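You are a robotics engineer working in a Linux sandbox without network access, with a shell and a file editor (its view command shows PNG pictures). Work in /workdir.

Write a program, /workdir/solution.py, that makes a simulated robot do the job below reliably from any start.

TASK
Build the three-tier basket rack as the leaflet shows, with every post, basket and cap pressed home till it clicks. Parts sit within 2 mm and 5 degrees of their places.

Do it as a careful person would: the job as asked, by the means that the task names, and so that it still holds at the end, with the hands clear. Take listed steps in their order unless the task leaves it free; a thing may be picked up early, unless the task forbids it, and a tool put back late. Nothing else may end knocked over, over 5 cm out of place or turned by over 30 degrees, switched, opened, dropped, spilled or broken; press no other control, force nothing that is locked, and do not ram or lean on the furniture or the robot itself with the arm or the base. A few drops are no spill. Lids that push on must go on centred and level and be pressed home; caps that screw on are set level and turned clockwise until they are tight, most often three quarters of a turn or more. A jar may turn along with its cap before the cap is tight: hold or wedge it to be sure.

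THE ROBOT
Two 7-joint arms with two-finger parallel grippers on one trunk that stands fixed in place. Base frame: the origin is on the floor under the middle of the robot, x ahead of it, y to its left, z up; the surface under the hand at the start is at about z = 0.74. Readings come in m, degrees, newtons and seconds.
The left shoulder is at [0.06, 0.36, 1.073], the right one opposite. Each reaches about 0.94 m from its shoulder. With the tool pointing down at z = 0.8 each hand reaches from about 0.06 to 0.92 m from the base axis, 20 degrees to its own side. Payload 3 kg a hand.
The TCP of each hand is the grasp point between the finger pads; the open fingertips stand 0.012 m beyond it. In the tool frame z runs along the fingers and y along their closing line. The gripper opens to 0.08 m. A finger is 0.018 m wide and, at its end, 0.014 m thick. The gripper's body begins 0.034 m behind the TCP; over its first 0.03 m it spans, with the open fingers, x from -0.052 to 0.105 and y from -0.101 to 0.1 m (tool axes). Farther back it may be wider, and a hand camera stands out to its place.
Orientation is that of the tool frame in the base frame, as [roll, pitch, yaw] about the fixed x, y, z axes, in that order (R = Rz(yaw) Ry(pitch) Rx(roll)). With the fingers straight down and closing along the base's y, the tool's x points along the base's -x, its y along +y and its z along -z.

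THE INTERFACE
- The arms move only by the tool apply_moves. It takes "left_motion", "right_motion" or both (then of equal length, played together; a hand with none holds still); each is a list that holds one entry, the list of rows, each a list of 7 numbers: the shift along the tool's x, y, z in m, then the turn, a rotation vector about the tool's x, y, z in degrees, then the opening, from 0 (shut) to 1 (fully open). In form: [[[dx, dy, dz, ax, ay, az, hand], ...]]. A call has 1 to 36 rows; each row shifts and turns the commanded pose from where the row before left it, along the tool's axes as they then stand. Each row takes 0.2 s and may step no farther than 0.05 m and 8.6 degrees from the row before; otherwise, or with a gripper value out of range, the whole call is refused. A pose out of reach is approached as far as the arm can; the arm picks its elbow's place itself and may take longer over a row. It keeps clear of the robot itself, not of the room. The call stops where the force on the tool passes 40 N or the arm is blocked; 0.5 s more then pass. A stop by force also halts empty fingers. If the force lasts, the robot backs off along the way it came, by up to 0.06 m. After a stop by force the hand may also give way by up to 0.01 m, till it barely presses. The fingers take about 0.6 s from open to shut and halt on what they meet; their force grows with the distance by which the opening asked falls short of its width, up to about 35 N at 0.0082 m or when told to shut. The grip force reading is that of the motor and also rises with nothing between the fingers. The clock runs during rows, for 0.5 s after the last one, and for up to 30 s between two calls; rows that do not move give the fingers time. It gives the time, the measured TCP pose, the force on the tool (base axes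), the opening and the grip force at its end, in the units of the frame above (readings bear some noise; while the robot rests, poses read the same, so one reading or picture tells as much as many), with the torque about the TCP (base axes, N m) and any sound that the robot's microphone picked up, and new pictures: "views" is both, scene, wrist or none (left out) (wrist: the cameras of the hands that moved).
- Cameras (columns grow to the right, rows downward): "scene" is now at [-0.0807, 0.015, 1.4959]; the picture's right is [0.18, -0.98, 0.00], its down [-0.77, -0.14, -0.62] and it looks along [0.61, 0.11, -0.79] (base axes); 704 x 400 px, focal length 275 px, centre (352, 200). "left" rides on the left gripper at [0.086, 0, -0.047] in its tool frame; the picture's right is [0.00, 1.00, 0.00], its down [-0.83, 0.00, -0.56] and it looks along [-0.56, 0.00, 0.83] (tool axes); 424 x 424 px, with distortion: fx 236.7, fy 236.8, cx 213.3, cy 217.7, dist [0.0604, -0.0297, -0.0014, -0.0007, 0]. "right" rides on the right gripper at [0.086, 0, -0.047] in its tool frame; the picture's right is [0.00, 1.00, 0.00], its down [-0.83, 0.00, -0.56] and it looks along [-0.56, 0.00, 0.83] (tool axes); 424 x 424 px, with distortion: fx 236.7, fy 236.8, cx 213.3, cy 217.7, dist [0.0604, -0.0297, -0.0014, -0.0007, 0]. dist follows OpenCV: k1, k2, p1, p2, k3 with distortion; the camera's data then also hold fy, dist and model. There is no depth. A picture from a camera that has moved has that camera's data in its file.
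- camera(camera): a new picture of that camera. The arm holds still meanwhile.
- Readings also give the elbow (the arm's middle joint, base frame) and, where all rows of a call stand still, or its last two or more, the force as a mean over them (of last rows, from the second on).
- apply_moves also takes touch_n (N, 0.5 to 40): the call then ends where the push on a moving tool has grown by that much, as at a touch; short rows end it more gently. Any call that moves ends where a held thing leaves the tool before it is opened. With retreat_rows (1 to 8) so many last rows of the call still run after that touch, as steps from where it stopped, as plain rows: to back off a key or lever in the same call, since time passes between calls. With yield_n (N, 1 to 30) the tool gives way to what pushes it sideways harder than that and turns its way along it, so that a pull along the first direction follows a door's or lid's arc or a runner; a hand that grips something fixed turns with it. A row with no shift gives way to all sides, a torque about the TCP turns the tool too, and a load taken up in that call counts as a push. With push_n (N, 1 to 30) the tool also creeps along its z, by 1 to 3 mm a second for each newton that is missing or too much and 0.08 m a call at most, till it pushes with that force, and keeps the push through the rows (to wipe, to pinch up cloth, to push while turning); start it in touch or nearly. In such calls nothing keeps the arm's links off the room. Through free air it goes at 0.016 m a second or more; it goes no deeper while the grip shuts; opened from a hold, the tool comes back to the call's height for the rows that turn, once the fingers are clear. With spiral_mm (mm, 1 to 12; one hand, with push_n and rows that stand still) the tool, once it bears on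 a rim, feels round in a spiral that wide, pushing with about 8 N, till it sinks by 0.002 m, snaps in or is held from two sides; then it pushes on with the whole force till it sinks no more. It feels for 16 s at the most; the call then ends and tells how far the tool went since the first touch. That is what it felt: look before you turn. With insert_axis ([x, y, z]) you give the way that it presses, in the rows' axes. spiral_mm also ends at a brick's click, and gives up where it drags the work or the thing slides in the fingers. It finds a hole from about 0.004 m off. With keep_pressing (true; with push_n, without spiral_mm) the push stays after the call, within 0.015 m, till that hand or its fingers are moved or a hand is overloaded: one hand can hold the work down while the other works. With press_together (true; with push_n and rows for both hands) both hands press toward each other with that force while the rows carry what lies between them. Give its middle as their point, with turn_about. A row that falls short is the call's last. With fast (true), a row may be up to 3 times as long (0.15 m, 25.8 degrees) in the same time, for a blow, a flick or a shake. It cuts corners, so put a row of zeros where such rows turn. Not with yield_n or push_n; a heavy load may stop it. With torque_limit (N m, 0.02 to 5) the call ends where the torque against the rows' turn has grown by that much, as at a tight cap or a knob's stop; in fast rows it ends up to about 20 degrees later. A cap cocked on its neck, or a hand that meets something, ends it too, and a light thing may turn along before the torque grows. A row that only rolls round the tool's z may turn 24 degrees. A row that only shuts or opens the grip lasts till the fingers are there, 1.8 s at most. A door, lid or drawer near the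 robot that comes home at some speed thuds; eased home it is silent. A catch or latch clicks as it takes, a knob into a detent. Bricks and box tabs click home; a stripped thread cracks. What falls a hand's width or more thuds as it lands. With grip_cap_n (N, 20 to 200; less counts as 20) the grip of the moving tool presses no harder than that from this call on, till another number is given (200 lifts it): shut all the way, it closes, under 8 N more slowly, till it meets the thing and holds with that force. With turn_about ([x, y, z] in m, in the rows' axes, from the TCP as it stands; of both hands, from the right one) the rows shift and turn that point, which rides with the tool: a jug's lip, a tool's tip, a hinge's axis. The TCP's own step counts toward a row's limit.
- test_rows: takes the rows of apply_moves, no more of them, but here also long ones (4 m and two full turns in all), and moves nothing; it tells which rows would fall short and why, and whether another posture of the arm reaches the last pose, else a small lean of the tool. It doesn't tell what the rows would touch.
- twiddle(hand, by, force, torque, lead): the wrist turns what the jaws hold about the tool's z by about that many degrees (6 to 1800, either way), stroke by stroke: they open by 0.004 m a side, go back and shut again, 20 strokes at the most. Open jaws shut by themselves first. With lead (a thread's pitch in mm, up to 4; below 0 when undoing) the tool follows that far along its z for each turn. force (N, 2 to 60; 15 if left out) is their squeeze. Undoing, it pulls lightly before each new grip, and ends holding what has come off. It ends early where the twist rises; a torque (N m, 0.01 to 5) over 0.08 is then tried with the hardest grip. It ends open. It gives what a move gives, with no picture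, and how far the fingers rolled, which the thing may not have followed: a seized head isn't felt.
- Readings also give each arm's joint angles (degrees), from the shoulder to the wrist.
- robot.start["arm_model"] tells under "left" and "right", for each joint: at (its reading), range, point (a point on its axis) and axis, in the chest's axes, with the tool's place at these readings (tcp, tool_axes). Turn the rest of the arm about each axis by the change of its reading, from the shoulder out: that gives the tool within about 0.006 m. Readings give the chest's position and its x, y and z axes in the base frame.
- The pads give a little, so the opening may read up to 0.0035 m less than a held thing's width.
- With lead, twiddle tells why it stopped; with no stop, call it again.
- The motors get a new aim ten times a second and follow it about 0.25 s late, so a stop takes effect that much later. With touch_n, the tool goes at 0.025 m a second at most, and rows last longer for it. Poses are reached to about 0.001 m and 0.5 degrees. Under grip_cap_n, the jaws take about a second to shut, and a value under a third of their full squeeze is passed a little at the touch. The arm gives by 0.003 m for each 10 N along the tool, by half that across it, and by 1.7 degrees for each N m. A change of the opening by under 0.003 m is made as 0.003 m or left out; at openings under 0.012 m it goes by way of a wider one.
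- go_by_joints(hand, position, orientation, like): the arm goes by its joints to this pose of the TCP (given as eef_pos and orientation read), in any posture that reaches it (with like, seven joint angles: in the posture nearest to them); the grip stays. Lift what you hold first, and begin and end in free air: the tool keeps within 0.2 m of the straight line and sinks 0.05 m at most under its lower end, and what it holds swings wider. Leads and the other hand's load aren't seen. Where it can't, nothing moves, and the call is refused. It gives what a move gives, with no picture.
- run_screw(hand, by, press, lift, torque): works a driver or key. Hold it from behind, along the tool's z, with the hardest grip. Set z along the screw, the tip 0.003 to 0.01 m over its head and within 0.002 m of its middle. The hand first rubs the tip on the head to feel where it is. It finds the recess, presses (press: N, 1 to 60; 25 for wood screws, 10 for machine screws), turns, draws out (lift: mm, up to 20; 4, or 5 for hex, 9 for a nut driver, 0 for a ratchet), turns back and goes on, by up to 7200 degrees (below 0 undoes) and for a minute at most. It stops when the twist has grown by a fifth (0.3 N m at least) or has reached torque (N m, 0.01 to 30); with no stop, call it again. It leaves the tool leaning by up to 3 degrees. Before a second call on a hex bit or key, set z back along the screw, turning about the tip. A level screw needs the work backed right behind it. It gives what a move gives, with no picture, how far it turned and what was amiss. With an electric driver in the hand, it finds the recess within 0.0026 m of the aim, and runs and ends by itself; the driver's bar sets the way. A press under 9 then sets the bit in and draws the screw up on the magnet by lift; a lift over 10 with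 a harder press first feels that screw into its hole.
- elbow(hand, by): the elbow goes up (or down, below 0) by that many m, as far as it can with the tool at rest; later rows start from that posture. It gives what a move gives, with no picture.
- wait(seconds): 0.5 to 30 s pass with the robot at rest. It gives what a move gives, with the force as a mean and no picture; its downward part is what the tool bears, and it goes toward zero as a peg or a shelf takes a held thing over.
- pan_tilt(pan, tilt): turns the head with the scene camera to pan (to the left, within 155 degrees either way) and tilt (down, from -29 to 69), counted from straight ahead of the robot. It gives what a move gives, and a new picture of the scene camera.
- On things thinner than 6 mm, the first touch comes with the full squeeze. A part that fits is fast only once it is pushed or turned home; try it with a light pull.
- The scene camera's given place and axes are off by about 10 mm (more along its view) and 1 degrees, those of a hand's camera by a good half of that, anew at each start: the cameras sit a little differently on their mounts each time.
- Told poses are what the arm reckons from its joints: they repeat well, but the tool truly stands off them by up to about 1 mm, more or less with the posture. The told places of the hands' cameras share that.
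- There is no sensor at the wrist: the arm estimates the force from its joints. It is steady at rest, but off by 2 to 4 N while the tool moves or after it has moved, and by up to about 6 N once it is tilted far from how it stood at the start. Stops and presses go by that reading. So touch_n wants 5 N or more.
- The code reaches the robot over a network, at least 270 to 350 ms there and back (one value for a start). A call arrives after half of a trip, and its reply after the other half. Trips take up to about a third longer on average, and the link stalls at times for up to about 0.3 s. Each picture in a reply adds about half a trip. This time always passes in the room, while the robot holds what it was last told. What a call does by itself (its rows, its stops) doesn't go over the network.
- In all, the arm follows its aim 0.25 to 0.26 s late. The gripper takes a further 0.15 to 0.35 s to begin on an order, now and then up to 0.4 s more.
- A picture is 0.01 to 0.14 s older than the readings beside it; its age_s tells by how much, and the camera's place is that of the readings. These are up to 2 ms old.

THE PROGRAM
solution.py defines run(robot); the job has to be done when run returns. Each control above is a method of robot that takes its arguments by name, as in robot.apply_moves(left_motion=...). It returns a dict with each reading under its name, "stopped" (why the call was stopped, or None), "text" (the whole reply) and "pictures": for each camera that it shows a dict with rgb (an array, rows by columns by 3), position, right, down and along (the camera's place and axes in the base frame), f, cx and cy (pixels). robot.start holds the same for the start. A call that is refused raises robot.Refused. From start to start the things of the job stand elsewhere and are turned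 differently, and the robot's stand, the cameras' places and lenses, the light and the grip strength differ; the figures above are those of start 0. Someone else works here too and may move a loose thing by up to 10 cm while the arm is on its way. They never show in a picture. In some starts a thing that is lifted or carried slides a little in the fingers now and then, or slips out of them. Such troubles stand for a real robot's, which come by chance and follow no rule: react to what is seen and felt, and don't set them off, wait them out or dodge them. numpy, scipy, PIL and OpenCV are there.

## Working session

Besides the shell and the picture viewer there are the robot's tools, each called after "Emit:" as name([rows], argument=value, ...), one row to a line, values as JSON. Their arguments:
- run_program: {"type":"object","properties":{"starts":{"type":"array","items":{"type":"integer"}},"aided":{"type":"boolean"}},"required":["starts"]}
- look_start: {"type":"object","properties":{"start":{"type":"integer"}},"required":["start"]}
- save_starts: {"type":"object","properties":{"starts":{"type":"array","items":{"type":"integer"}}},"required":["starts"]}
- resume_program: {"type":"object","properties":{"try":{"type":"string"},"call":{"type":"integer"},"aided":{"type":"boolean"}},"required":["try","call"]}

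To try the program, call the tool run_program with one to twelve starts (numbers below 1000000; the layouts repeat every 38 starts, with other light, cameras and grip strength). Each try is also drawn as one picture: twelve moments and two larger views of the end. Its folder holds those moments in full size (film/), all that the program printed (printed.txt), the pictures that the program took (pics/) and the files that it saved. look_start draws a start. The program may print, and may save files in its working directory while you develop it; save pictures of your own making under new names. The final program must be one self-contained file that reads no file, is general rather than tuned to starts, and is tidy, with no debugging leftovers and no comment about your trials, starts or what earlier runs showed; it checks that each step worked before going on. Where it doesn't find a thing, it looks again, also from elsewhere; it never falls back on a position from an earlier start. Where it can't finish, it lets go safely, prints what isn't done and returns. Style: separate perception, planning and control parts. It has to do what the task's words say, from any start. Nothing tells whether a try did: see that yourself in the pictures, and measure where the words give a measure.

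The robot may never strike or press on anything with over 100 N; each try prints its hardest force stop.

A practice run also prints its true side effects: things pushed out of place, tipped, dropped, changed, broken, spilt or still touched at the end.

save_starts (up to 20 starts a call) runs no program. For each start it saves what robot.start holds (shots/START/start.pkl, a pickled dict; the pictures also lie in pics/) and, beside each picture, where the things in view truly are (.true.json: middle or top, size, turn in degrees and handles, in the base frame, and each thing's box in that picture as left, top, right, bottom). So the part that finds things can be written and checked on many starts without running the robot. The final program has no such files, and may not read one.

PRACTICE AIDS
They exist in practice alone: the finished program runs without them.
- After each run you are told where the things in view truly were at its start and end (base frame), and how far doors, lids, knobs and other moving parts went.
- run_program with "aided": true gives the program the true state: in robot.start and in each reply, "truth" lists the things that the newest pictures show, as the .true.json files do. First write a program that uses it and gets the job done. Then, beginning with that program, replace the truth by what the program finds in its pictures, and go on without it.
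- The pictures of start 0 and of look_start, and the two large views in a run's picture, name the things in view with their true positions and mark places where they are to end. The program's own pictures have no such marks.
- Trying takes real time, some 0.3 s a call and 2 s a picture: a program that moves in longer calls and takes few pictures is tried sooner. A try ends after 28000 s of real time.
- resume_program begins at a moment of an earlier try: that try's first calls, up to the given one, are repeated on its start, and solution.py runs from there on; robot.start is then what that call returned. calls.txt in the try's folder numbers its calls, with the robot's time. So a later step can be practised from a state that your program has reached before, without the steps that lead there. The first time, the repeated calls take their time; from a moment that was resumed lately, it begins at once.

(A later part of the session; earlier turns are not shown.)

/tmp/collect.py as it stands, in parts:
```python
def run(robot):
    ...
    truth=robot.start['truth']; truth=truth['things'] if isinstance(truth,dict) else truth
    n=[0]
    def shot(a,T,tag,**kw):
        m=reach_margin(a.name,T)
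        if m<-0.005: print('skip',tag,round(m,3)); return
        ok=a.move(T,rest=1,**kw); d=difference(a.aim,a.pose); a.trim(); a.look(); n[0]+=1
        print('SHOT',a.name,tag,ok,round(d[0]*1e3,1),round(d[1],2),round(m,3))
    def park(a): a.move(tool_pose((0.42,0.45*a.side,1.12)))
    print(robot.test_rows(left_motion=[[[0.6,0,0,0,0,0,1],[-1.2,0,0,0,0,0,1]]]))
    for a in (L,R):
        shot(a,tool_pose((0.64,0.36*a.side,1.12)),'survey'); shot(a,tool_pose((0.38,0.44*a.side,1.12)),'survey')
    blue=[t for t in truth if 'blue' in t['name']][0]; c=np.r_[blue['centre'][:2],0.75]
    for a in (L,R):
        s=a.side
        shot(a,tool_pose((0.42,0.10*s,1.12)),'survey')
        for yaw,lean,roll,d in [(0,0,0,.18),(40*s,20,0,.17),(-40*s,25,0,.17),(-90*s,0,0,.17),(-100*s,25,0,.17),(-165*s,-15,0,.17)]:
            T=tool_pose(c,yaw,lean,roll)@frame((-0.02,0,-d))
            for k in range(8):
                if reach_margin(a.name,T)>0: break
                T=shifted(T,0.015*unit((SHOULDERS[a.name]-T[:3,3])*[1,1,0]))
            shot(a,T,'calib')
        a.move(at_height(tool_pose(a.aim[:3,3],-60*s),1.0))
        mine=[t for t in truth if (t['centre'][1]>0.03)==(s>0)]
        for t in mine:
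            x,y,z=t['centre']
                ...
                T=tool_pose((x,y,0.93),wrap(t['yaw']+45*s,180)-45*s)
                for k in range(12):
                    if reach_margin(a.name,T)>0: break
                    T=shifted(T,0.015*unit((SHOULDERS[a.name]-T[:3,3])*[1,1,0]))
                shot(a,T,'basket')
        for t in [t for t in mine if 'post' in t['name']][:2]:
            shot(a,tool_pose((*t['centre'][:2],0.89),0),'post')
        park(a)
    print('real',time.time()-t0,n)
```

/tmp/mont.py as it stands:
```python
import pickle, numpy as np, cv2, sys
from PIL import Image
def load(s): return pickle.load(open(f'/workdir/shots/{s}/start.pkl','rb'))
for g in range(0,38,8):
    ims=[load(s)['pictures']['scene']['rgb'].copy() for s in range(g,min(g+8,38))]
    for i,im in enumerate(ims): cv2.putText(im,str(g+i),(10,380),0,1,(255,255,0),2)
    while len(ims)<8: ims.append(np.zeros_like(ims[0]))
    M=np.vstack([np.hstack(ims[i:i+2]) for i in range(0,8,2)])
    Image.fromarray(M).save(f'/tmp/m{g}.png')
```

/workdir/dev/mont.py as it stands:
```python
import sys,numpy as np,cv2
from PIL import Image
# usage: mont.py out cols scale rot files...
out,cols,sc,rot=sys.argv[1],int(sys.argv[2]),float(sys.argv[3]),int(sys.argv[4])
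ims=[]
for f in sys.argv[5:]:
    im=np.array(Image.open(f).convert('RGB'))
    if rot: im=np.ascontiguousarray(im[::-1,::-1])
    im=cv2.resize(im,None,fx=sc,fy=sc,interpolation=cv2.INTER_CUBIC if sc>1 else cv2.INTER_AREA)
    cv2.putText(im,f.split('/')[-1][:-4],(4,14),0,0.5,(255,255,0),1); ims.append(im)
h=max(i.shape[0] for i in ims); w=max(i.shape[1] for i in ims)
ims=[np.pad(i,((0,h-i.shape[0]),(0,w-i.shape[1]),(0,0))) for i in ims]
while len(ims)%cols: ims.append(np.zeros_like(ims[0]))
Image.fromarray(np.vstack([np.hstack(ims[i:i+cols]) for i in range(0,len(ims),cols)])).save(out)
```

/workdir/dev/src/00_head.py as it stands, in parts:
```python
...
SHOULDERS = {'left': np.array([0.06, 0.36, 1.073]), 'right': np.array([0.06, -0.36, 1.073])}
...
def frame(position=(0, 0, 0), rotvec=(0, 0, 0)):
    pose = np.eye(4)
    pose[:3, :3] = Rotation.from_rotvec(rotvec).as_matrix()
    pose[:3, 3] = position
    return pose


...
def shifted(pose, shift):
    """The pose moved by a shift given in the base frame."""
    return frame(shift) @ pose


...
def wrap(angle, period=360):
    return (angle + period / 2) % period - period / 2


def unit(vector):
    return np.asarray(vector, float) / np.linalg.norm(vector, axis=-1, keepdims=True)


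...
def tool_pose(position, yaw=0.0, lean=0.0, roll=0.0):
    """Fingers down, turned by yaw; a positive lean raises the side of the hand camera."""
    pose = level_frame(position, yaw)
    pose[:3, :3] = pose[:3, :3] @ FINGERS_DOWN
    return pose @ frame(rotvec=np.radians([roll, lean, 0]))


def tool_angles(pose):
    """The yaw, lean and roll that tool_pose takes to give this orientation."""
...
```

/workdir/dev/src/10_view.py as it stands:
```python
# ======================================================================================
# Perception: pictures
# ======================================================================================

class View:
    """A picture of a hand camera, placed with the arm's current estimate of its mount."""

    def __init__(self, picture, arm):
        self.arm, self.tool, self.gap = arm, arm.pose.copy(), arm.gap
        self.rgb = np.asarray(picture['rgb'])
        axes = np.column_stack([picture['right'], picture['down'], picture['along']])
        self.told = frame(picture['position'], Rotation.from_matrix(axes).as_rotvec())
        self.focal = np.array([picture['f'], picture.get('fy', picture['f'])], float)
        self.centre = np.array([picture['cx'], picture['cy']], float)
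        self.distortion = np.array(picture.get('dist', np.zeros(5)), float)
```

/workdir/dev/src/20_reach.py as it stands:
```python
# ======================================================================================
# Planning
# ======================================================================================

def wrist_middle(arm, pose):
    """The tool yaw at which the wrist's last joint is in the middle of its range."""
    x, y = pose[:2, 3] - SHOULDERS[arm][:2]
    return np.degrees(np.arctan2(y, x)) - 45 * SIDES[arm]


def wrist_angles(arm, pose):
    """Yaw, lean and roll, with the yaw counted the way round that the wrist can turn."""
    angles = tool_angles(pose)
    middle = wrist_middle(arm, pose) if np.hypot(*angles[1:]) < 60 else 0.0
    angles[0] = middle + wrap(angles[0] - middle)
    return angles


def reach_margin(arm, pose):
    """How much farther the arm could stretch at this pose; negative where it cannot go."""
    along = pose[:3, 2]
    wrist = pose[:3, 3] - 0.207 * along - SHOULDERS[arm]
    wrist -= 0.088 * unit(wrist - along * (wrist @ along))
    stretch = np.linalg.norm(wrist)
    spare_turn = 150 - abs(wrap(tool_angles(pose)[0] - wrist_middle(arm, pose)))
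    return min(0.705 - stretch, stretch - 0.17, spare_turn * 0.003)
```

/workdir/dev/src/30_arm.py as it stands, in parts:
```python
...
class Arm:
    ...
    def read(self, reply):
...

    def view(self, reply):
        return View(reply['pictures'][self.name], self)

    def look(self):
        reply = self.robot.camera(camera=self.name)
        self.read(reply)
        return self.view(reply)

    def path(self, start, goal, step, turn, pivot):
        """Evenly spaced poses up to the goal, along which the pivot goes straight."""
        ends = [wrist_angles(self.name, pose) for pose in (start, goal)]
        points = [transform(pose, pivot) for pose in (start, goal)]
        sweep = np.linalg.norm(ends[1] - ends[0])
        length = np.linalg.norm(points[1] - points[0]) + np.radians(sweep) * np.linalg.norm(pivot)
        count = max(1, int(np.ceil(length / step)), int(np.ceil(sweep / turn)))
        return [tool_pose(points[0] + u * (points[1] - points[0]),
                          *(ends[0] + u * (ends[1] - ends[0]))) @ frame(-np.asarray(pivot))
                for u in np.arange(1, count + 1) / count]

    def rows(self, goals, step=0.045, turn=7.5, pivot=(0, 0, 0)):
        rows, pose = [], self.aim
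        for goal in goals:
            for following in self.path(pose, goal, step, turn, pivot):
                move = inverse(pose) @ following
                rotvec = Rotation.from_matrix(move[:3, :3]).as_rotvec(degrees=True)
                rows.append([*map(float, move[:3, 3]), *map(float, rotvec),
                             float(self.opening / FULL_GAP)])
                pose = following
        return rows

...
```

Emit:
run_program(starts=[6,11,23], aided=true)

```text
start 6: the program crashed; ended at 3 s after 3 calls; force stops 0; side effects: none; picture: runs/016_start6/film.png
truly, at the start (base frame, m): footed blue basket middle [0.672, -0.058, 0.767], turned -162.0 degrees; white basket divider middle [0.482, 0.255, 0.774], turned -90.0 degrees; white basket divider middle [0.482, -0.355, 0.774], turned -90.0 degrees; pink basket middle [0.734, 0.269, 0.772], turned 48.0 degrees; yellow basket middle [0.718, -0.4, 0.772], turned -77.0 degrees; grey post middle [0.54, 0.345, 0.793], turned 90.0 degrees; grey post middle [0.54, 0.285, 0.793], turned 90.0 degrees; grey post middle [0.54, 0.225, 0.793], turned 90.0 degrees; grey post middle [0.54, 0.165, 0.793], turned 90.0 degrees; grey post middle [0.54, -0.265, 0.793], turned 90.0 degrees; grey post middle [0.54, -0.325, 0.793], turned 90.0 degrees; grey post middle [0.54, -0.385, 0.793], turned 90.0 degrees; grey post middle [0.54, -0.445, 0.793], turned 90.0 degrees; grey dome cap middle [0.437, 0.13, 0.752], turned 9.0 degrees; grey dome cap middle [0.424, 0.221, 0.753], turned -128.0 degrees; grey dome cap middle [0.461, -0.122, 0.752], turned -170.0 degrees
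truly, at the end (base frame, m): footed blue basket middle [0.672, -0.058, 0.767], turned -162.0 degrees; white basket divider middle [0.482, 0.255, 0.774], turned -90.0 degrees; white basket divider middle [0.482, -0.355, 0.774], turned -90.0 degrees; pink basket middle [0.734, 0.269, 0.772], turned 48.0 degrees; yellow basket middle [0.718, -0.4, 0.772], turned -77.0 degrees; grey post middle [0.54, 0.345, 0.793], turned 90.0 degrees; grey post middle [0.54, 0.285, 0.793], turned 90.0 degrees; grey post middle [0.54, 0.225, 0.793], turned 90.0 degrees; grey post middle [0.54, 0.165, 0.793], turned 90.0 degrees; grey post middle [0.54, -0.265, 0.793], turned 90.0 degrees; grey post middle [0.54, -0.325, 0.793], turned 90.0 degrees; grey post middle [0.54, -0.385, 0.793], turned 90.0 degrees; grey post middle [0.54, -0.445, 0.793], turned 90.0 degrees; grey dome cap middle [0.437, 0.13, 0.752], turned 9.0 degrees; grey dome cap middle [0.424, 0.221, 0.753], turned -128.0 degrees; grey dome cap middle [0.461, -0.122, 0.752], turned -170.0 degrees
 0.795]}, {'name': 'grey post', 'centre': [0.54, 0.345, 0.793], 'size': [0.017, 0.017, 0.088], 'yaw': 90.0, 'tilt': 0, 'foot_top_z': [0.749, 0.837]}, {'name': 'grey post', 'centre': [0.54, 0.285, 0.793], 'size': [0.017, 0.017, 0.088], 'yaw': 90.0, 'tilt': 0, 'foot_top_z': [0.749, 0.837]}, {'name': 'grey post', 'centre': [0.54, 0.225, 0.793], 'size': [0.017, 0.017, 0.088], 'yaw': 90.0, 'tilt': 0, 'foot_top_z': [0.749, 0.837]}, {'name': 'grey post', 'centre': [0.54, 0.165, 0.793], 'size': [0.017, 0.017, 0.088], 'yaw': 90.0, 'tilt': 0, 'foot_top_z': [0.749, 0.837]}, {'name': 'grey post', 'centre': [0.54, -0.265, 0.793], 'size': [0.017, 0.017, 0.088], 'yaw': 90.0, 'tilt': 0, 'foot_top_z': [0.749, 0.837]}, {'name': 'grey post', 'centre':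 [0.54, -0.325, 0.793], 'size': [0.017, 0.017, 0.088], 'yaw': 90.0, 'tilt': 0, 'foot_top_z': [0.749, 0.837]}, {'name': 'grey post', 'centre': [0.54, -0.385, 0.793], 'size': [0.017, 0.017, 0.088], 'yaw': 90.0, 'tilt': 0, 'foot_top_z': [0.749, 0.837]}, {'name': 'grey post', 'centre': [0.54, -0.445, 0.793], 'size': [0.017, 0.017, 0.088], 'yaw': 90.0, 'tilt': 0, 'foot_top_z': [0.749, 0.837]}, {'name': 'grey dome cap', 'centre': [0.437, 0.13, 0.752], 'size': [0.022, 0.022, 0.024], 'yaw': 9.0, 'tilt': 0, 'foot_top_z': [0.74, 0.764]}, {'name': 'grey dome cap', 'centre': [0.424, 0.221, 0.753], 'size': [0.022, 0.022, 0.024], 'yaw': -128.0, 'tilt': 134, 'foot_top_z': [0.734, 0.772]}, {'name': 'grey dome cap', 'centre': [0.461, -0.122, 0.752], 'size': [0.022, 0.022, 0.024], 'yaw': -170.0, 'tilt': 0, 'foot_top_z': [0.74, 0.764]}], 'pictures': {}}
Traceback (most recent call last):
  File "solution.py", line 269, in run
    shot(a,tool_pose((0.64,0.36*a.side,1.12)),'survey'); shot(a,tool_pose((0.38,0.44*a.side,1.12)),'survey')
    ~~~~^^^^^^^^^^^^^^^^^^^^^^^^^^^^^^^^^^^^^^^^^^^^^^^
  File "solution.py", line 264, in shot
    ok=a.move(T,rest=1,**kw); d=difference(a.aim,a.pose); a.trim(); a.look(); n[0]+=1
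                                                                    ~~~~~~^^
  File "solution.py", line 205, in look
    self.read(reply)
    ~~~~~~~~~^^^^^^^
  File "solution.py", line 192, in read
    self.pose = frame(reply[self.name + '_eef_pos'])
                      ~~~~~^^^^^^^^^^^^^^^^^^^^^^^^
KeyError: 'left_eef_pos'

start 11: the program crashed; ended at 3 s after 3 calls; force stops 0; side effects: none; picture: runs/016_start11/film.png
truly, at the start (base frame, m): footed blue basket middle [0.473, -0.006, 0.767], turned -170.0 degrees; white basket divider middle [0.4, 0.289, 0.774], turned -92.0 degrees; white basket divider middle [0.382, -0.305, 0.774], turned -90.0 degrees; pink basket middle [0.616, 0.302, 0.772], turned 140.0 degrees; yellow basket middle [0.635, -0.345, 0.772], turned 130.0 degrees; grey post middle [0.461, 0.377, 0.793], turned 88.0 degrees; grey post middle [0.459, 0.317, 0.793], turned 88.0 degrees; grey post middle [0.457, 0.257, 0.793], turned 88.0 degrees; grey post middle [0.455, 0.197, 0.793], turned 88.0 degrees; grey post middle [0.44, -0.215, 0.793], turned 90.0 degrees; grey post middle [0.44, -0.275, 0.793], turned 90.0 degrees; grey post middle [0.44, -0.335, 0.793], turned 90.0 degrees; grey post middle [0.44, -0.395, 0.793], turned 90.0 degrees; grey dome cap middle [0.403, 0.394, 0.761], turned 88.0 degrees; grey dome cap middle [0.306, 0.252, 0.751], turned -76.0 degrees; grey dome cap middle [0.433, -0.116, 0.751], turned -146.0 degrees
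truly, at the end (base frame, m): footed blue basket middle [0.473, -0.006, 0.767], turned -170.0 degrees; white basket divider middle [0.4, 0.289, 0.774], turned -92.0 degrees; white basket divider middle [0.382, -0.305, 0.774], turned -90.0 degrees; pink basket middle [0.616, 0.302, 0.772], turned 140.0 degrees; yellow basket middle [0.635, -0.345, 0.772], turned 130.0 degrees; grey post middle [0.461, 0.377, 0.793], turned 88.0 degrees; grey post middle [0.459, 0.317, 0.793], turned 88.0 degrees; grey post middle [0.457, 0.257, 0.793], turned 88.0 degrees; grey post middle [0.455, 0.197, 0.793], turned 88.0 degrees; grey post middle [0.44, -0.215, 0.793], turned 90.0 degrees; grey post middle [0.44, -0.275, 0.793], turned 90.0 degrees; grey post middle [0.44, -0.335, 0.793], turned 90.0 degrees; grey post middle [0.44, -0.395, 0.793], turned 90.0 degrees; grey dome cap middle [0.403, 0.394, 0.761], turned 88.0 degrees; grey dome cap middle [0.306, 0.252, 0.751], turned -76.0 degrees; grey dome cap middle [0.433, -0.116, 0.751], turned -146.0 degrees
}, {'name': 'grey post', 'centre': [0.461, 0.377, 0.793], 'size': [0.017, 0.017, 0.088], 'yaw': 88.0, 'tilt': 0, 'foot_top_z': [0.749, 0.837]}, {'name': 'grey post', 'centre': [0.459, 0.317, 0.793], 'size': [0.017, 0.017, 0.088], 'yaw': 88.0, 'tilt': 0, 'foot_top_z': [0.749, 0.837]}, {'name': 'grey post', 'centre': [0.457, 0.257, 0.793], 'size': [0.017, 0.017, 0.088], 'yaw': 88.0, 'tilt': 0, 'foot_top_z': [0.749, 0.837]}, {'name': 'grey post', 'centre': [0.455, 0.197, 0.793], 'size': [0.017, 0.017, 0.088], 'yaw': 88.0, 'tilt': 0, 'foot_top_z': [0.749, 0.837]}, {'name': 'grey post', 'centre': [0.44, -0.215, 0.793], 'size': [0.017, 0.017, 0.088], 'yaw': 90.0, 'tilt': 0, 'foot_top_z': [0.749, 0.837]}, {'name': 'grey post', 'centre':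 [0.44, -0.275, 0.793], 'size': [0.017, 0.017, 0.088], 'yaw': 90.0, 'tilt': 0, 'foot_top_z': [0.749, 0.837]}, {'name': 'grey post', 'centre': [0.44, -0.335, 0.793], 'size': [0.017, 0.017, 0.088], 'yaw': 90.0, 'tilt': 0, 'foot_top_z': [0.749, 0.837]}, {'name': 'grey post', 'centre': [0.44, -0.395, 0.793], 'size': [0.017, 0.017, 0.088], 'yaw': 90.0, 'tilt': 0, 'foot_top_z': [0.749, 0.837]}, {'name': 'grey dome cap', 'centre': [0.403, 0.394, 0.761], 'size': [0.022, 0.022, 0.024], 'yaw': 88.0, 'tilt': 0, 'foot_top_z': [0.749, 0.773]}, {'name': 'grey dome cap', 'centre': [0.306, 0.252, 0.751], 'size': [0.022, 0.022, 0.024], 'yaw': -76.0, 'tilt': 68, 'foot_top_z': [0.732, 0.769]}, {'name': 'grey dome cap', 'centre': [0.433, -0.116, 0.751], 'size': [0.022, 0.022, 0.024], 'yaw': -146.0, 'tilt': 90, 'foot_top_z': [0.736, 0.766]}], 'pictures': {}}
Traceback (most recent call last):
  File "solution.py", line 269, in run
    shot(a,tool_pose((0.64,0.36*a.side,1.12)),'survey'); shot(a,tool_pose((0.38,0.44*a.side,1.12)),'survey')
    ~~~~^^^^^^^^^^^^^^^^^^^^^^^^^^^^^^^^^^^^^^^^^^^^^^^
  File "solution.py", line 264, in shot
    ok=a.move(T,rest=1,**kw); d=difference(a.aim,a.pose); a.trim(); a.look(); n[0]+=1
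                                                                    ~~~~~~^^
  File "solution.py", line 205, in look
    self.read(reply)
    ~~~~~~~~~^^^^^^^
  File "solution.py", line 192, in read
    self.pose = frame(reply[self.name + '_eef_pos'])
                      ~~~~~^^^^^^^^^^^^^^^^^^^^^^^^
KeyError: 'left_eef_pos'

start 23: the program crashed; ended at 3 s after 3 calls; force stops 0; side effects: none; picture: runs/016_start23/film.png
truly, at the start (base frame, m): footed blue basket middle [0.705, 0.075, 0.767], turned -13.0 degrees; white basket divider middle [0.655, 0.347, 0.774], turned -87.0 degrees; white basket divider middle [0.63, -0.262, 0.774], turned -91.0 degrees; pink basket middle [0.855, 0.332, 0.772], turned 92.0 degrees; yellow basket middle [0.89, -0.23, 0.772], turned 2.0 degrees; grey post middle [0.708, 0.439, 0.793], turned 93.0 degrees; grey post middle [0.711, 0.38, 0.793], turned 93.0 degrees; grey post middle [0.715, 0.32, 0.793], turned 93.0 degrees; grey post middle [0.718, 0.26, 0.793], turned 93.0 degrees; grey post middle [0.689, -0.173, 0.793], turned 89.0 degrees; grey post middle [0.688, -0.233, 0.793], turned 89.0 degrees; grey post middle [0.687, -0.293, 0.793], turned 89.0 degrees; grey post middle [0.686, -0.353, 0.793], turned 89.0 degrees; grey dome cap middle [0.589, 0.478, 0.752], turned 130.0 degrees; grey dome cap middle [0.587, 0.364, 0.752], turned 161.0 degrees; grey dome cap middle [0.666, -0.06, 0.752], turned 41.0 degrees
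truly, at the end (base frame, m): footed blue basket middle [0.705, 0.075, 0.767], turned -13.0 degrees; white basket divider middle [0.655, 0.347, 0.774], turned -87.0 degrees; white basket divider middle [0.63, -0.262, 0.774], turned -91.0 degrees; pink basket middle [0.855, 0.332, 0.772], turned 92.0 degrees; yellow basket middle [0.89, -0.23, 0.772], turned 2.0 degrees; grey post middle [0.708, 0.439, 0.793], turned 93.0 degrees; grey post middle [0.711, 0.38, 0.793], turned 93.0 degrees; grey post middle [0.715, 0.32, 0.793], turned 93.0 degrees; grey post middle [0.718, 0.26, 0.793], turned 93.0 degrees; grey post middle [0.689, -0.173, 0.793], turned 89.0 degrees; grey post middle [0.688, -0.233, 0.793], turned 89.0 degrees; grey post middle [0.687, -0.293, 0.793], turned 89.0 degrees; grey post middle [0.686, -0.353, 0.793], turned 89.0 degrees; grey dome cap middle [0.589, 0.478, 0.752], turned 130.0 degrees; grey dome cap middle [0.587, 0.364, 0.752], turned 161.0 degrees; grey dome cap middle [0.666, -0.06, 0.752], turned 41.0 degrees
0.806]}, {'name': 'grey post', 'centre': [0.708, 0.439, 0.793], 'size': [0.017, 0.017, 0.088], 'yaw': 93.0, 'tilt': 0, 'foot_top_z': [0.749, 0.837]}, {'name': 'grey post', 'centre': [0.711, 0.38, 0.793], 'size': [0.017, 0.017, 0.088], 'yaw': 93.0, 'tilt': 0, 'foot_top_z': [0.749, 0.837]}, {'name': 'grey post', 'centre': [0.715, 0.32, 0.793], 'size': [0.017, 0.017, 0.088], 'yaw': 93.0, 'tilt': 0, 'foot_top_z': [0.749, 0.837]}, {'name': 'grey post', 'centre': [0.718, 0.26, 0.793], 'size': [0.017, 0.017, 0.088], 'yaw': 93.0, 'tilt': 0, 'foot_top_z': [0.749, 0.837]}, {'name': 'grey post', 'centre': [0.689, -0.173, 0.793], 'size': [0.017, 0.017, 0.088], 'yaw': 89.0, 'tilt': 0, 'foot_top_z': [0.749, 0.837]}, {'name': 'grey post', 'centre':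 [0.688, -0.233, 0.793], 'size': [0.017, 0.017, 0.088], 'yaw': 89.0, 'tilt': 0, 'foot_top_z': [0.749, 0.837]}, {'name': 'grey post', 'centre': [0.687, -0.293, 0.793], 'size': [0.017, 0.017, 0.088], 'yaw': 89.0, 'tilt': 0, 'foot_top_z': [0.749, 0.837]}, {'name': 'grey post', 'centre': [0.686, -0.353, 0.793], 'size': [0.017, 0.017, 0.088], 'yaw': 89.0, 'tilt': 0, 'foot_top_z': [0.749, 0.837]}, {'name': 'grey dome cap', 'centre': [0.589, 0.478, 0.752], 'size': [0.022, 0.022, 0.024], 'yaw': 130.0, 'tilt': 0, 'foot_top_z': [0.74, 0.764]}, {'name': 'grey dome cap', 'centre': [0.587, 0.364, 0.752], 'size': [0.022, 0.022, 0.024], 'yaw': 161.0, 'tilt': 0, 'foot_top_z': [0.74, 0.764]}, {'name': 'grey dome cap', 'centre': [0.666, -0.06, 0.752], 'size': [0.022, 0.022, 0.024], 'yaw': 41.0, 'tilt': 0, 'foot_top_z': [0.74, 0.764]}], 'pictures': {}}
Traceback (most recent call last):
  File "solution.py", line 269, in run
    shot(a,tool_pose((0.64,0.36*a.side,1.12)),'survey'); shot(a,tool_pose((0.38,0.44*a.side,1.12)),'survey')
    ~~~~^^^^^^^^^^^^^^^^^^^^^^^^^^^^^^^^^^^^^^^^^^^^^^^
  File "solution.py", line 264, in shot
    ok=a.move(T,rest=1,**kw); d=difference(a.aim,a.pose); a.trim(); a.look(); n[0]+=1
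                                                                    ~~~~~~^^
  File "solution.py", line 205, in look
    self.read(reply)
    ~~~~~~~~~^^^^^^^
  File "solution.py", line 192, in read
    self.pose = frame(reply[self.name + '_eef_pos'])
                      ~~~~~^^^^^^^^^^^^^^^^^^^^^^^^
KeyError: 'left_eef_pos'
```

```bash
cd /workdir/dev/src; head -c 900 /workdir/runs/016_start6/printed.txt; python3 - <<'E'
s=open('30_arm.py').read()
s=s.replace('''    def view(self, reply):
        return View(reply['pictures'][self.name], self)

    def look(self):
        reply = self.robot.camera(camera=self.name)
        self.read(reply)
        return self.view(reply)
''','''    def look(self):
        return View(self.robot.camera(camera=self.name)['pictures'][self.name], self)
''')
open('30_arm.py','w').write(s)
s=open('/tmp/collect.py').read()
s=s.replace("    print(robot.test_rows(left_motion=[[[0.6,0,0,0,0,0,1],[-1.2,0,0,0,0,0,1]]]))\n","")
open('/tmp/collect.py','w').write(s)
E
cat 00_head.py 10_view.py 20_reach.py 30_arm.py /tmp/collect.py > /workdir/solution.py
```

```text
{'stopped': None, 'text': 'left hand would fall short: row 2 (row 2: the arm is stretched; short by 0.456 m and 0.0 degrees; no clear posture reaches the last pose from here)', 'left hand would fall short': 'row 2 (row 2: the arm is stretched; short by 0.456 m and 0.0 degrees; no clear posture reaches the last pose from here)', 'truth': [{'name': 'footed blue basket', 'centre': [0.672, -0.058, 0.767], 'size': [0.232, 0.148, 0.054], 'yaw': -162.0, 'tilt': 0, 'foot_top_z': [0.74, 0.794]}, {'name': 'white basket divider', 'centre': [0.482, 0.255, 0.774], 'size': [0.116, 0.002, 0.05], 'yaw': -90.0, 'tilt': 0, 'foot_top_z': [0.749, 0.799]}, {'name': 'white basket divider', 'centre': [0.482,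 -0.355, 0.774], 'size': [0.116, 0.002, 0.05], 'yaw': -90.0, 'tilt': 0, 'foot_top_z': [0.749, 0.799]}, {'name': 'pink basket', 'centre': [0.734, 0.269, 0.772], 'size': [0.232, 0.148, 0.046], 'yaw': 48.0, 't
```

Emit:
run_program(starts=[6,11,23], aided=true)

```text
start 6: the program ran to its end; ended at 123 s after 70 calls; force stops 0; side effects: none; picture: runs/017_start6/film.png
truly, at the start (base frame, m): footed blue basket middle [0.672, -0.058, 0.767], turned -162.0 degrees; white basket divider middle [0.482, 0.255, 0.774], turned -90.0 degrees; white basket divider middle [0.482, -0.355, 0.774], turned -90.0 degrees; pink basket middle [0.734, 0.269, 0.772], turned 48.0 degrees; yellow basket middle [0.718, -0.4, 0.772], turned -77.0 degrees; grey post middle [0.54, 0.345, 0.793], turned 90.0 degrees; grey post middle [0.54, 0.285, 0.793], turned 90.0 degrees; grey post middle [0.54, 0.225, 0.793], turned 90.0 degrees; grey post middle [0.54, 0.165, 0.793], turned 90.0 degrees; grey post middle [0.54, -0.265, 0.793], turned 90.0 degrees; grey post middle [0.54, -0.325, 0.793], turned 90.0 degrees; grey post middle [0.54, -0.385, 0.793], turned 90.0 degrees; grey post middle [0.54, -0.445, 0.793], turned 90.0 degrees; grey dome cap middle [0.437, 0.13, 0.752], turned 9.0 degrees; grey dome cap middle [0.424, 0.221, 0.753], turned -128.0 degrees; grey dome cap middle [0.461, -0.122, 0.752], turned -170.0 degrees
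truly, at the end (base frame, m): footed blue basket middle [0.672, -0.058, 0.767], turned -162.0 degrees; white basket divider middle [0.482, 0.255, 0.774], turned -90.0 degrees; white basket divider middle [0.482, -0.355, 0.774], turned -90.0 degrees; pink basket middle [0.734, 0.269, 0.772], turned 48.0 degrees; yellow basket middle [0.718, -0.4, 0.772], turned -77.0 degrees; grey post middle [0.54, 0.345, 0.793], turned 90.0 degrees; grey post middle [0.54, 0.285, 0.793], turned 90.0 degrees; grey post middle [0.54, 0.225, 0.793], turned 90.0 degrees; grey post middle [0.54, 0.165, 0.793], turned 90.0 degrees; grey post middle [0.54, -0.265, 0.793], turned 90.0 degrees; grey post middle [0.54, -0.325, 0.793], turned 90.0 degrees; grey post middle [0.54, -0.385, 0.793], turned 90.0 degrees; grey post middle [0.54, -0.445, 0.793], turned 90.0 degrees; grey dome cap middle [0.437, 0.13, 0.752], turned 9.0 degrees; grey dome cap middle [0.424, 0.221, 0.753], turned -128.0 degrees; grey dome cap middle [0.461, -0.122, 0.752], turned -170.0 degrees
SHOT left survey True 0.5 0.1 0.151
SHOT left survey True 0.2 0.14 0.181
SHOT right survey True 0.6 0.0 0.151
SHOT right survey True 0.5 0.0 0.181
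SHOT left survey True 1.3 0.14 0.207
SHOT left calib True 0.5 0.1 0.032
SHOT left calib True 0.9 0.28 0.012
skip calib -0.015
SHOT left calib True 0.5 0.22 0.038
SHOT left calib True 0.7 0.22 0.004
SHOT left calib True 0.8 0.26 0.009
SHOT left divider True 1.6 0.14 0.177
SHOT left divider True 0.9 0.32 0.177
SHOT left basket True 1.2 0.41 0.109
SHOT left cap True 1.1 0.45 0.184
SHOT left cap True 0.9 0.41 0.184
SHOT left cap True 0.8 0.14 0.132
SHOT left cap True 1.4 0.28 0.132
SHOT left post True 1.2 0.44 0.223
SHOT left post True 1.1 0.46 0.229
SHOT right survey True 0.3 0.1 0.207
SHOT right calib True 1.0 0.1 0.089
SHOT right calib True 0.5 0.36 0.036
SHOT right calib True 0.1 0.35 0.003
SHOT right calib True 0.1 0.36 0.099
SHOT right calib True 0.8 0.15 0.039
SHOT right calib True 0.7 0.32 0.045
SHOT right divider True 0.4 0.3 0.164
SHOT right divider True 0.6 0.2 0.164
SHOT right basket True 0.8 0.37 0.13
SHOT right cap True 0.2 0.17 0.208
SHOT right cap True 0.8 0.24 0.208
SHOT right post True 0.7 0.3 0.232
SHOT right post True 0.3 0.3 0.224
real 127.43685531616211 [33]

start 11: the program ran to its end; ended at 124 s after 72 calls; force stops 0; side effects: none; picture: runs/017_start11/film.png
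truly, at the start (base frame, m): footed blue basket middle [0.473, -0.006, 0.767], turned -170.0 degrees; white basket divider middle [0.4, 0.289, 0.774], turned -92.0 degrees; white basket divider middle [0.382, -0.305, 0.774], turned -90.0 degrees; pink basket middle [0.616, 0.302, 0.772], turned 140.0 degrees; yellow basket middle [0.635, -0.345, 0.772], turned 130.0 degrees; grey post middle [0.461, 0.377, 0.793], turned 88.0 degrees; grey post middle [0.459, 0.317, 0.793], turned 88.0 degrees; grey post middle [0.457, 0.257, 0.793], turned 88.0 degrees; grey post middle [0.455, 0.197, 0.793], turned 88.0 degrees; grey post middle [0.44, -0.215, 0.793], turned 90.0 degrees; grey post middle [0.44, -0.275, 0.793], turned 90.0 degrees; grey post middle [0.44, -0.335, 0.793], turned 90.0 degrees; grey post middle [0.44, -0.395, 0.793], turned 90.0 degrees; grey dome cap middle [0.403, 0.394, 0.761], turned 88.0 degrees; grey dome cap middle [0.306, 0.252, 0.751], turned -76.0 degrees; grey dome cap middle [0.433, -0.116, 0.751], turned -146.0 degrees
truly, at the end (base frame, m): footed blue basket middle [0.473, -0.006, 0.767], turned -170.0 degrees; white basket divider middle [0.4, 0.289, 0.774], turned -92.0 degrees; white basket divider middle [0.382, -0.305, 0.774], turned -90.0 degrees; pink basket middle [0.616, 0.302, 0.772], turned 140.0 degrees; yellow basket middle [0.635, -0.345, 0.772], turned 130.0 degrees; grey post middle [0.461, 0.377, 0.793], turned 88.0 degrees; grey post middle [0.459, 0.317, 0.793], turned 88.0 degrees; grey post middle [0.457, 0.257, 0.793], turned 88.0 degrees; grey post middle [0.455, 0.197, 0.793], turned 88.0 degrees; grey post middle [0.44, -0.215, 0.793], turned 90.0 degrees; grey post middle [0.44, -0.275, 0.793],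 turned 90.0 degrees; grey post middle [0.44, -0.335, 0.793], turned 90.0 degrees; grey post middle [0.44, -0.395, 0.793], turned 90.0 degrees; grey dome cap middle [0.403, 0.394, 0.761], turned 88.0 degrees; grey dome cap middle [0.433, -0.116, 0.751], turned -146.0 degrees; grey dome cap middle [0.387, -0.45, 0.752], turned -25.0 degrees
SHOT left survey True 0.7 0.1 0.151
SHOT left survey True 0.8 0.1 0.181
SHOT right survey True 1.0 0.14 0.151
SHOT right survey True 1.5 0.17 0.181
SHOT left survey True 0.9 0.0 0.207
SHOT left calib True 0.8 0.0 0.194
SHOT left calib True 0.5 0.28 0.093
SHOT left calib True 0.8 0.27 0.054
SHOT left calib True 0.5 0.25 0.225
SHOT left calib True 0.6 0.0 0.126
SHOT left calib True 0.3 0.32 0.19
SHOT left divider True 0.2 0.24 0.089
SHOT left divider True 0.4 0.14 0.089
SHOT left basket True 1.1 0.14 0.23
SHOT left cap True 0.4 0.22 0.087
SHOT left cap True 0.5 0.37 0.087
SHOT left cap True 0.3 0.14 0.011
SHOT left cap True 0.9 0.41 0.011
SHOT left post True 0.4 0.44 0.144
SHOT left post True 0.7 0.14 0.144
SHOT right survey True 1.2 0.1 0.207
SHOT right calib True 0.7 0.14 0.197
SHOT right calib True 0.7 0.32 0.096
SHOT right calib True 0.8 0.2 0.062
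SHOT right calib True 0.6 0.1 0.233
SHOT right calib True 0.4 0.3 0.136
SHOT right calib True 0.5 0.22 0.196
SHOT right divider True 0.8 0.36 0.069
SHOT right divider True 1.0 0.24 0.069
SHOT right basket True 0.6 0.3 0.199
SHOT right cap True 1.2 0.37 0.188
SHOT right cap True 1.1 0.22 0.188
SHOT right post True 1.1 0.25 0.15
SHOT right post True 0.7 0.41 0.132
real 128.02354431152344 [34]

start 23: the program ran to its end; ended at 125 s after 70 calls; force stops 0; side effects: none; picture: runs/017_start23/film.png
truly, at the start (base frame, m): footed blue basket middle [0.705, 0.075, 0.767], turned -13.0 degrees; white basket divider middle [0.655, 0.347, 0.774], turned -87.0 degrees; white basket divider middle [0.63, -0.262, 0.774], turned -91.0 degrees; pink basket middle [0.855, 0.332, 0.772], turned 92.0 degrees; yellow basket middle [0.89, -0.23, 0.772], turned 2.0 degrees; grey post middle [0.708, 0.439, 0.793], turned 93.0 degrees; grey post middle [0.711, 0.38, 0.793], turned 93.0 degrees; grey post middle [0.715, 0.32, 0.793], turned 93.0 degrees; grey post middle [0.718, 0.26, 0.793], turned 93.0 degrees; grey post middle [0.689, -0.173, 0.793], turned 89.0 degrees; grey post middle [0.688, -0.233, 0.793], turned 89.0 degrees; grey post middle [0.687, -0.293, 0.793], turned 89.0 degrees; grey post middle [0.686, -0.353, 0.793], turned 89.0 degrees; grey dome cap middle [0.589, 0.478, 0.752], turned 130.0 degrees; grey dome cap middle [0.587, 0.364, 0.752], turned 161.0 degrees; grey dome cap middle [0.666, -0.06, 0.752], turned 41.0 degrees
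truly, at the end (base frame, m): footed blue basket middle [0.705, 0.075, 0.767], turned -13.0 degrees; white basket divider middle [0.655, 0.347, 0.774], turned -87.0 degrees; white basket divider middle [0.63, -0.262, 0.774], turned -91.0 degrees; pink basket middle [0.855, 0.332, 0.772], turned 92.0 degrees; yellow basket middle [0.89, -0.23, 0.772], turned 2.0 degrees; grey post middle [0.708, 0.439, 0.793], turned 93.0 degrees; grey post middle [0.711, 0.38, 0.793], turned 93.0 degrees; grey post middle [0.715, 0.32, 0.793], turned 93.0 degrees; grey post middle [0.718, 0.26, 0.793], turned 93.0 degrees; grey post middle [0.689, -0.173, 0.793], turned 89.0 degrees; grey post middle [0.688, -0.233, 0.793], turned 89.0 degrees; grey post middle [0.687, -0.293, 0.793], turned 89.0 degrees; grey post middle [0.686, -0.353, 0.793], turned 89.0 degrees; grey dome cap middle [0.589, 0.478, 0.752], turned 130.0 degrees; grey dome cap middle [0.587, 0.364, 0.752], turned 161.0 degrees; grey dome cap middle [0.666, -0.06, 0.752], turned 41.0 degrees
SHOT left survey True 0.5 0.0 0.151
SHOT left survey True 1.0 0.1 0.181
SHOT right survey True 0.6 0.22 0.151
SHOT right survey True 0.8 0.22 0.181
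SHOT left survey True 0.3 0.0 0.207
SHOT left calib True 0.7 0.1 0.066
SHOT left calib True 0.9 0.14 0.008
SHOT left calib True 0.7 0.1 0.012
SHOT left calib True 0.8 0.51 0.077
SHOT left calib True 0.3 0.21 0.024
SHOT left calib True 0.3 0.22 0.02
SHOT left divider True 0.4 0.3 0.198
SHOT left divider True 0.5 0.25 0.198
SHOT left basket True 0.6 0.22 0.01
SHOT left cap True 0.4 0.35 0.251
SHOT left cap True 0.3 0.3 0.251
SHOT left cap True 0.9 0.32 0.266
SHOT left cap True 0.4 0.41 0.266
SHOT left post True 1.1 0.3 0.14
SHOT left post True 0.5 0.25 0.141
SHOT right survey True 0.8 0.14 0.207
SHOT right calib True 2.3 0.3 0.01
SHOT right calib True 0.7 0.2 0.005
skip calib -0.051
SHOT right calib True 73.6 101.79 0.002
SHOT right calib True 118.4 103.87 0.014
SHOT right calib True 1.3 0.2 0.002
SHOT right divider True 0.5 0.22 0.215
SHOT right divider True 0.7 0.3 0.215
SHOT right basket True 1.2 0.37 0.01
SHOT right cap True 1.0 0.42 0.117
SHOT right cap True 0.8 0.33 0.117
SHOT right post True 1.0 0.32 0.136
SHOT right post True 1.4 0.3 0.152
real 131.48005843162537 [33]
```

```bash
cd /workdir; ls runs/017_start11/pics | head -12; python3 dev/mont.py /tmp/m1.png 6 0.75 1 $(ls runs/017_start11/pics/*_{left,right}.png | sort | tail -n +3)
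```

```text
000_left.json
000_left.png
000_right.json
000_right.png
000_scene.json
000_scene.png
002_left.json
002_left.png
004_left.json
004_left.png
007_right.json
007_right.png
```

View /tmp/m1.png

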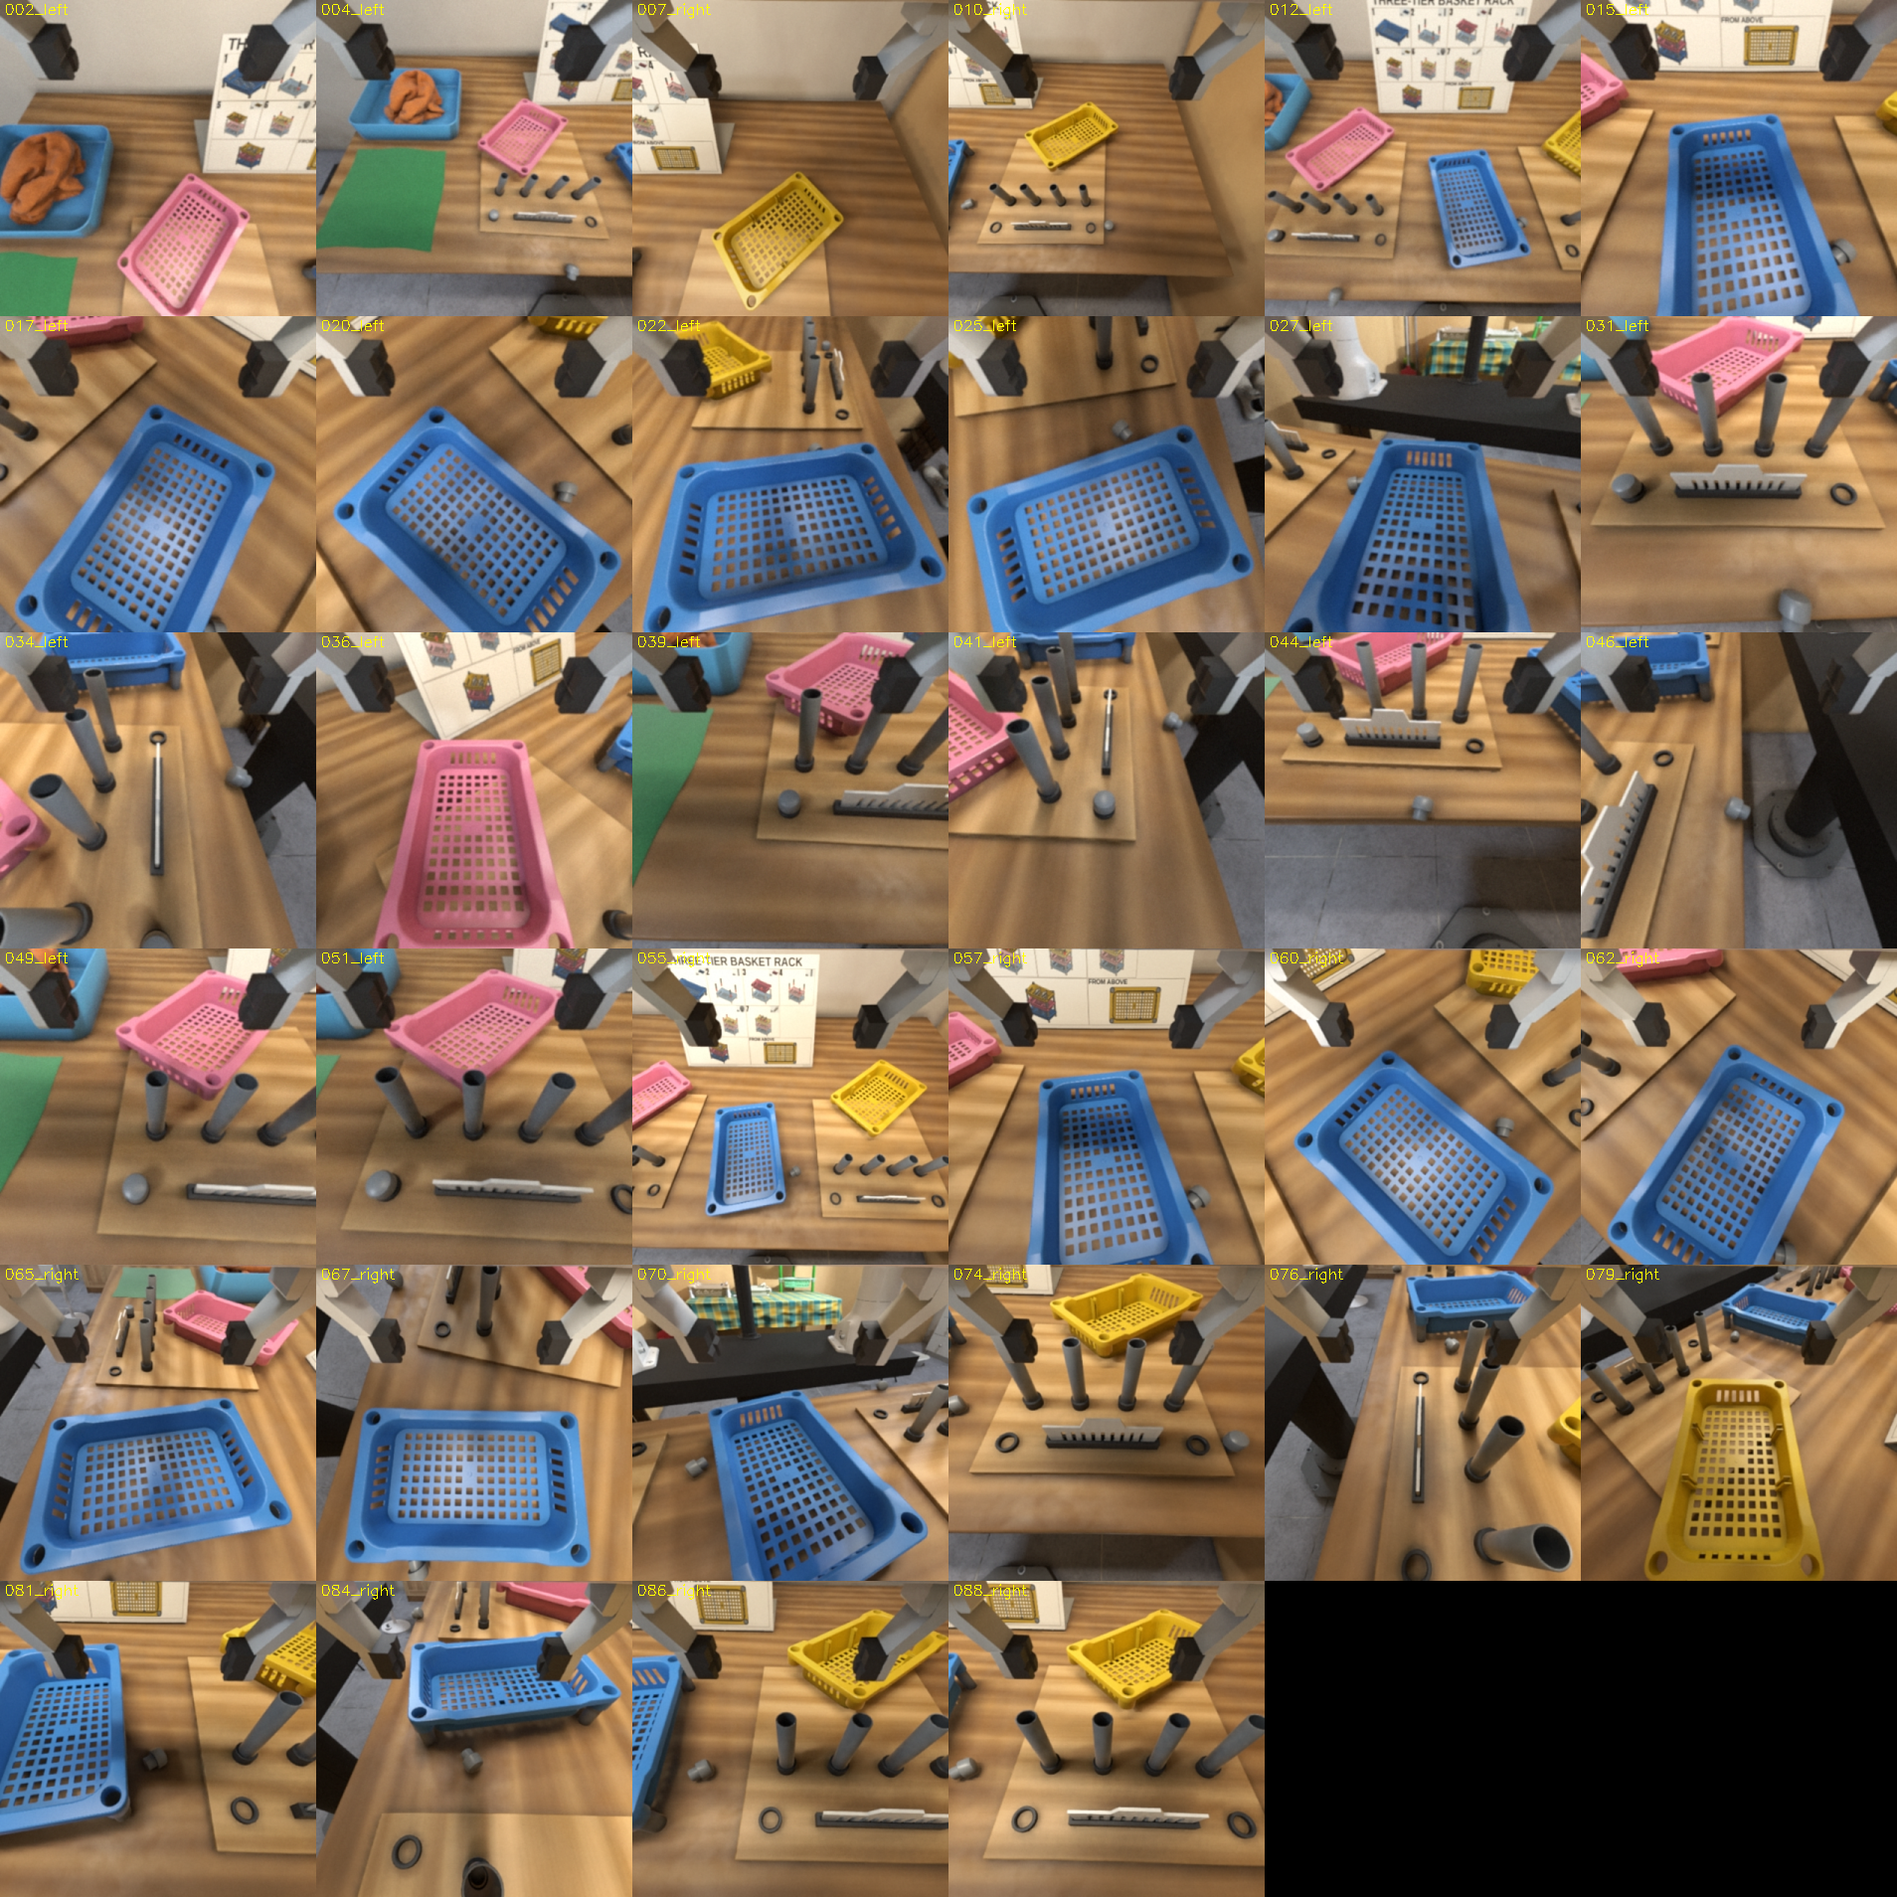

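```bash
cd /workdir/dev/src; python3 - <<'E'
s=open('20_reach.py').read()
i=s.index('def reach_margin')
s=s[:i]+'''def stretch(arm, pose):
    """The distance from the shoulder to the wrist."""
    along = pose[:3, 2]
    wrist = pose[:3, 3] - 0.207 * along - SHOULDERS[arm]
    return np.linalg.norm(wrist - 0.088 * unit(wrist - along * (wrist @ along)))


def reach_margin(arm, pose):
    """How much farther the arm could go at this pose; negative where it cannot get there."""
    distance = stretch(arm, pose)
    spare_turn = 150 - abs(wrap(tool_angles(pose)[0] - wrist_middle(arm, pose)))
    return min(LONGEST_STRETCH - distance, distance - SHORTEST_STRETCH, spare_turn * 0.003)


def within_reach(arm, pose, longest=LONGEST_STRETCH):
    """The pose, drawn level toward the shoulder as far as the arm's length demands."""
    for _ in range(4):
        excess = max(0.0, stretch(arm, pose) - longest)
        pose = shifted(pose, excess * unit((SHOULDERS[arm] - pose[:3, 3]) * [1, 1, 0]))
    return pose


'''
s=s.replace('def wrist_middle','SHORTEST_STRETCH, LONGEST_STRETCH = 0.17, 0.705\n\n\ndef wrist_middle')
open('20_reach.py','w').write(s)
s=open('30_arm.py').read()
s=s.replace('''        return [tool_pose(points[0] + u * (points[1] - points[0]),
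                          *(ends[0] + u * (ends[1] - ends[0]))) @ frame(-np.asarray(pivot))
                for u in np.arange(1, count + 1) / count]
''','''        longest = max(LONGEST_STRETCH, *(stretch(self.name, pose) for pose in (start, goal))) + 0.002
        poses = [tool_pose(points[0] + u * (points[1] - points[0]),
                           *(ends[0] + u * (ends[1] - ends[0]))) @ frame(-np.asarray(pivot))
                 for u in np.arange(1, count + 1) / count]
        return [within_reach(self.name, pose, longest) for pose in poses]
''').replace('step=0.045','step=0.042')
open('30_arm.py','w').write(s)
s=open('/tmp/collect.py').read()
s=s.replace("a.look(); n[0]+=1","v=a.look(); n.append((tag,a.name,v.rgb,v.told,v.focal,v.centre,v.distortion,v.tool,v.gap))")
s=s.replace("        print('SHOT'","        if d[0]>.003 or not ok: print('SHOT'").replace("n=[0]","n=[]")
s=s.replace("    print('real',time.time()-t0,n)","    import pickle; pickle.dump(n,open('views.pkl','wb'))")
s=s.replace("T=tool_pose(c,yaw,lean,roll)@frame((-0.02,0,-d))","T=tool_pose(c,yaw,lean,roll)@frame((0,0,-d))")
open('/tmp/collect.py','w').write(s)
E
cat 00_head.py 10_view.py 20_reach.py 30_arm.py /tmp/collect.py > /workdir/solution.py
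```

```text
(no output)
```

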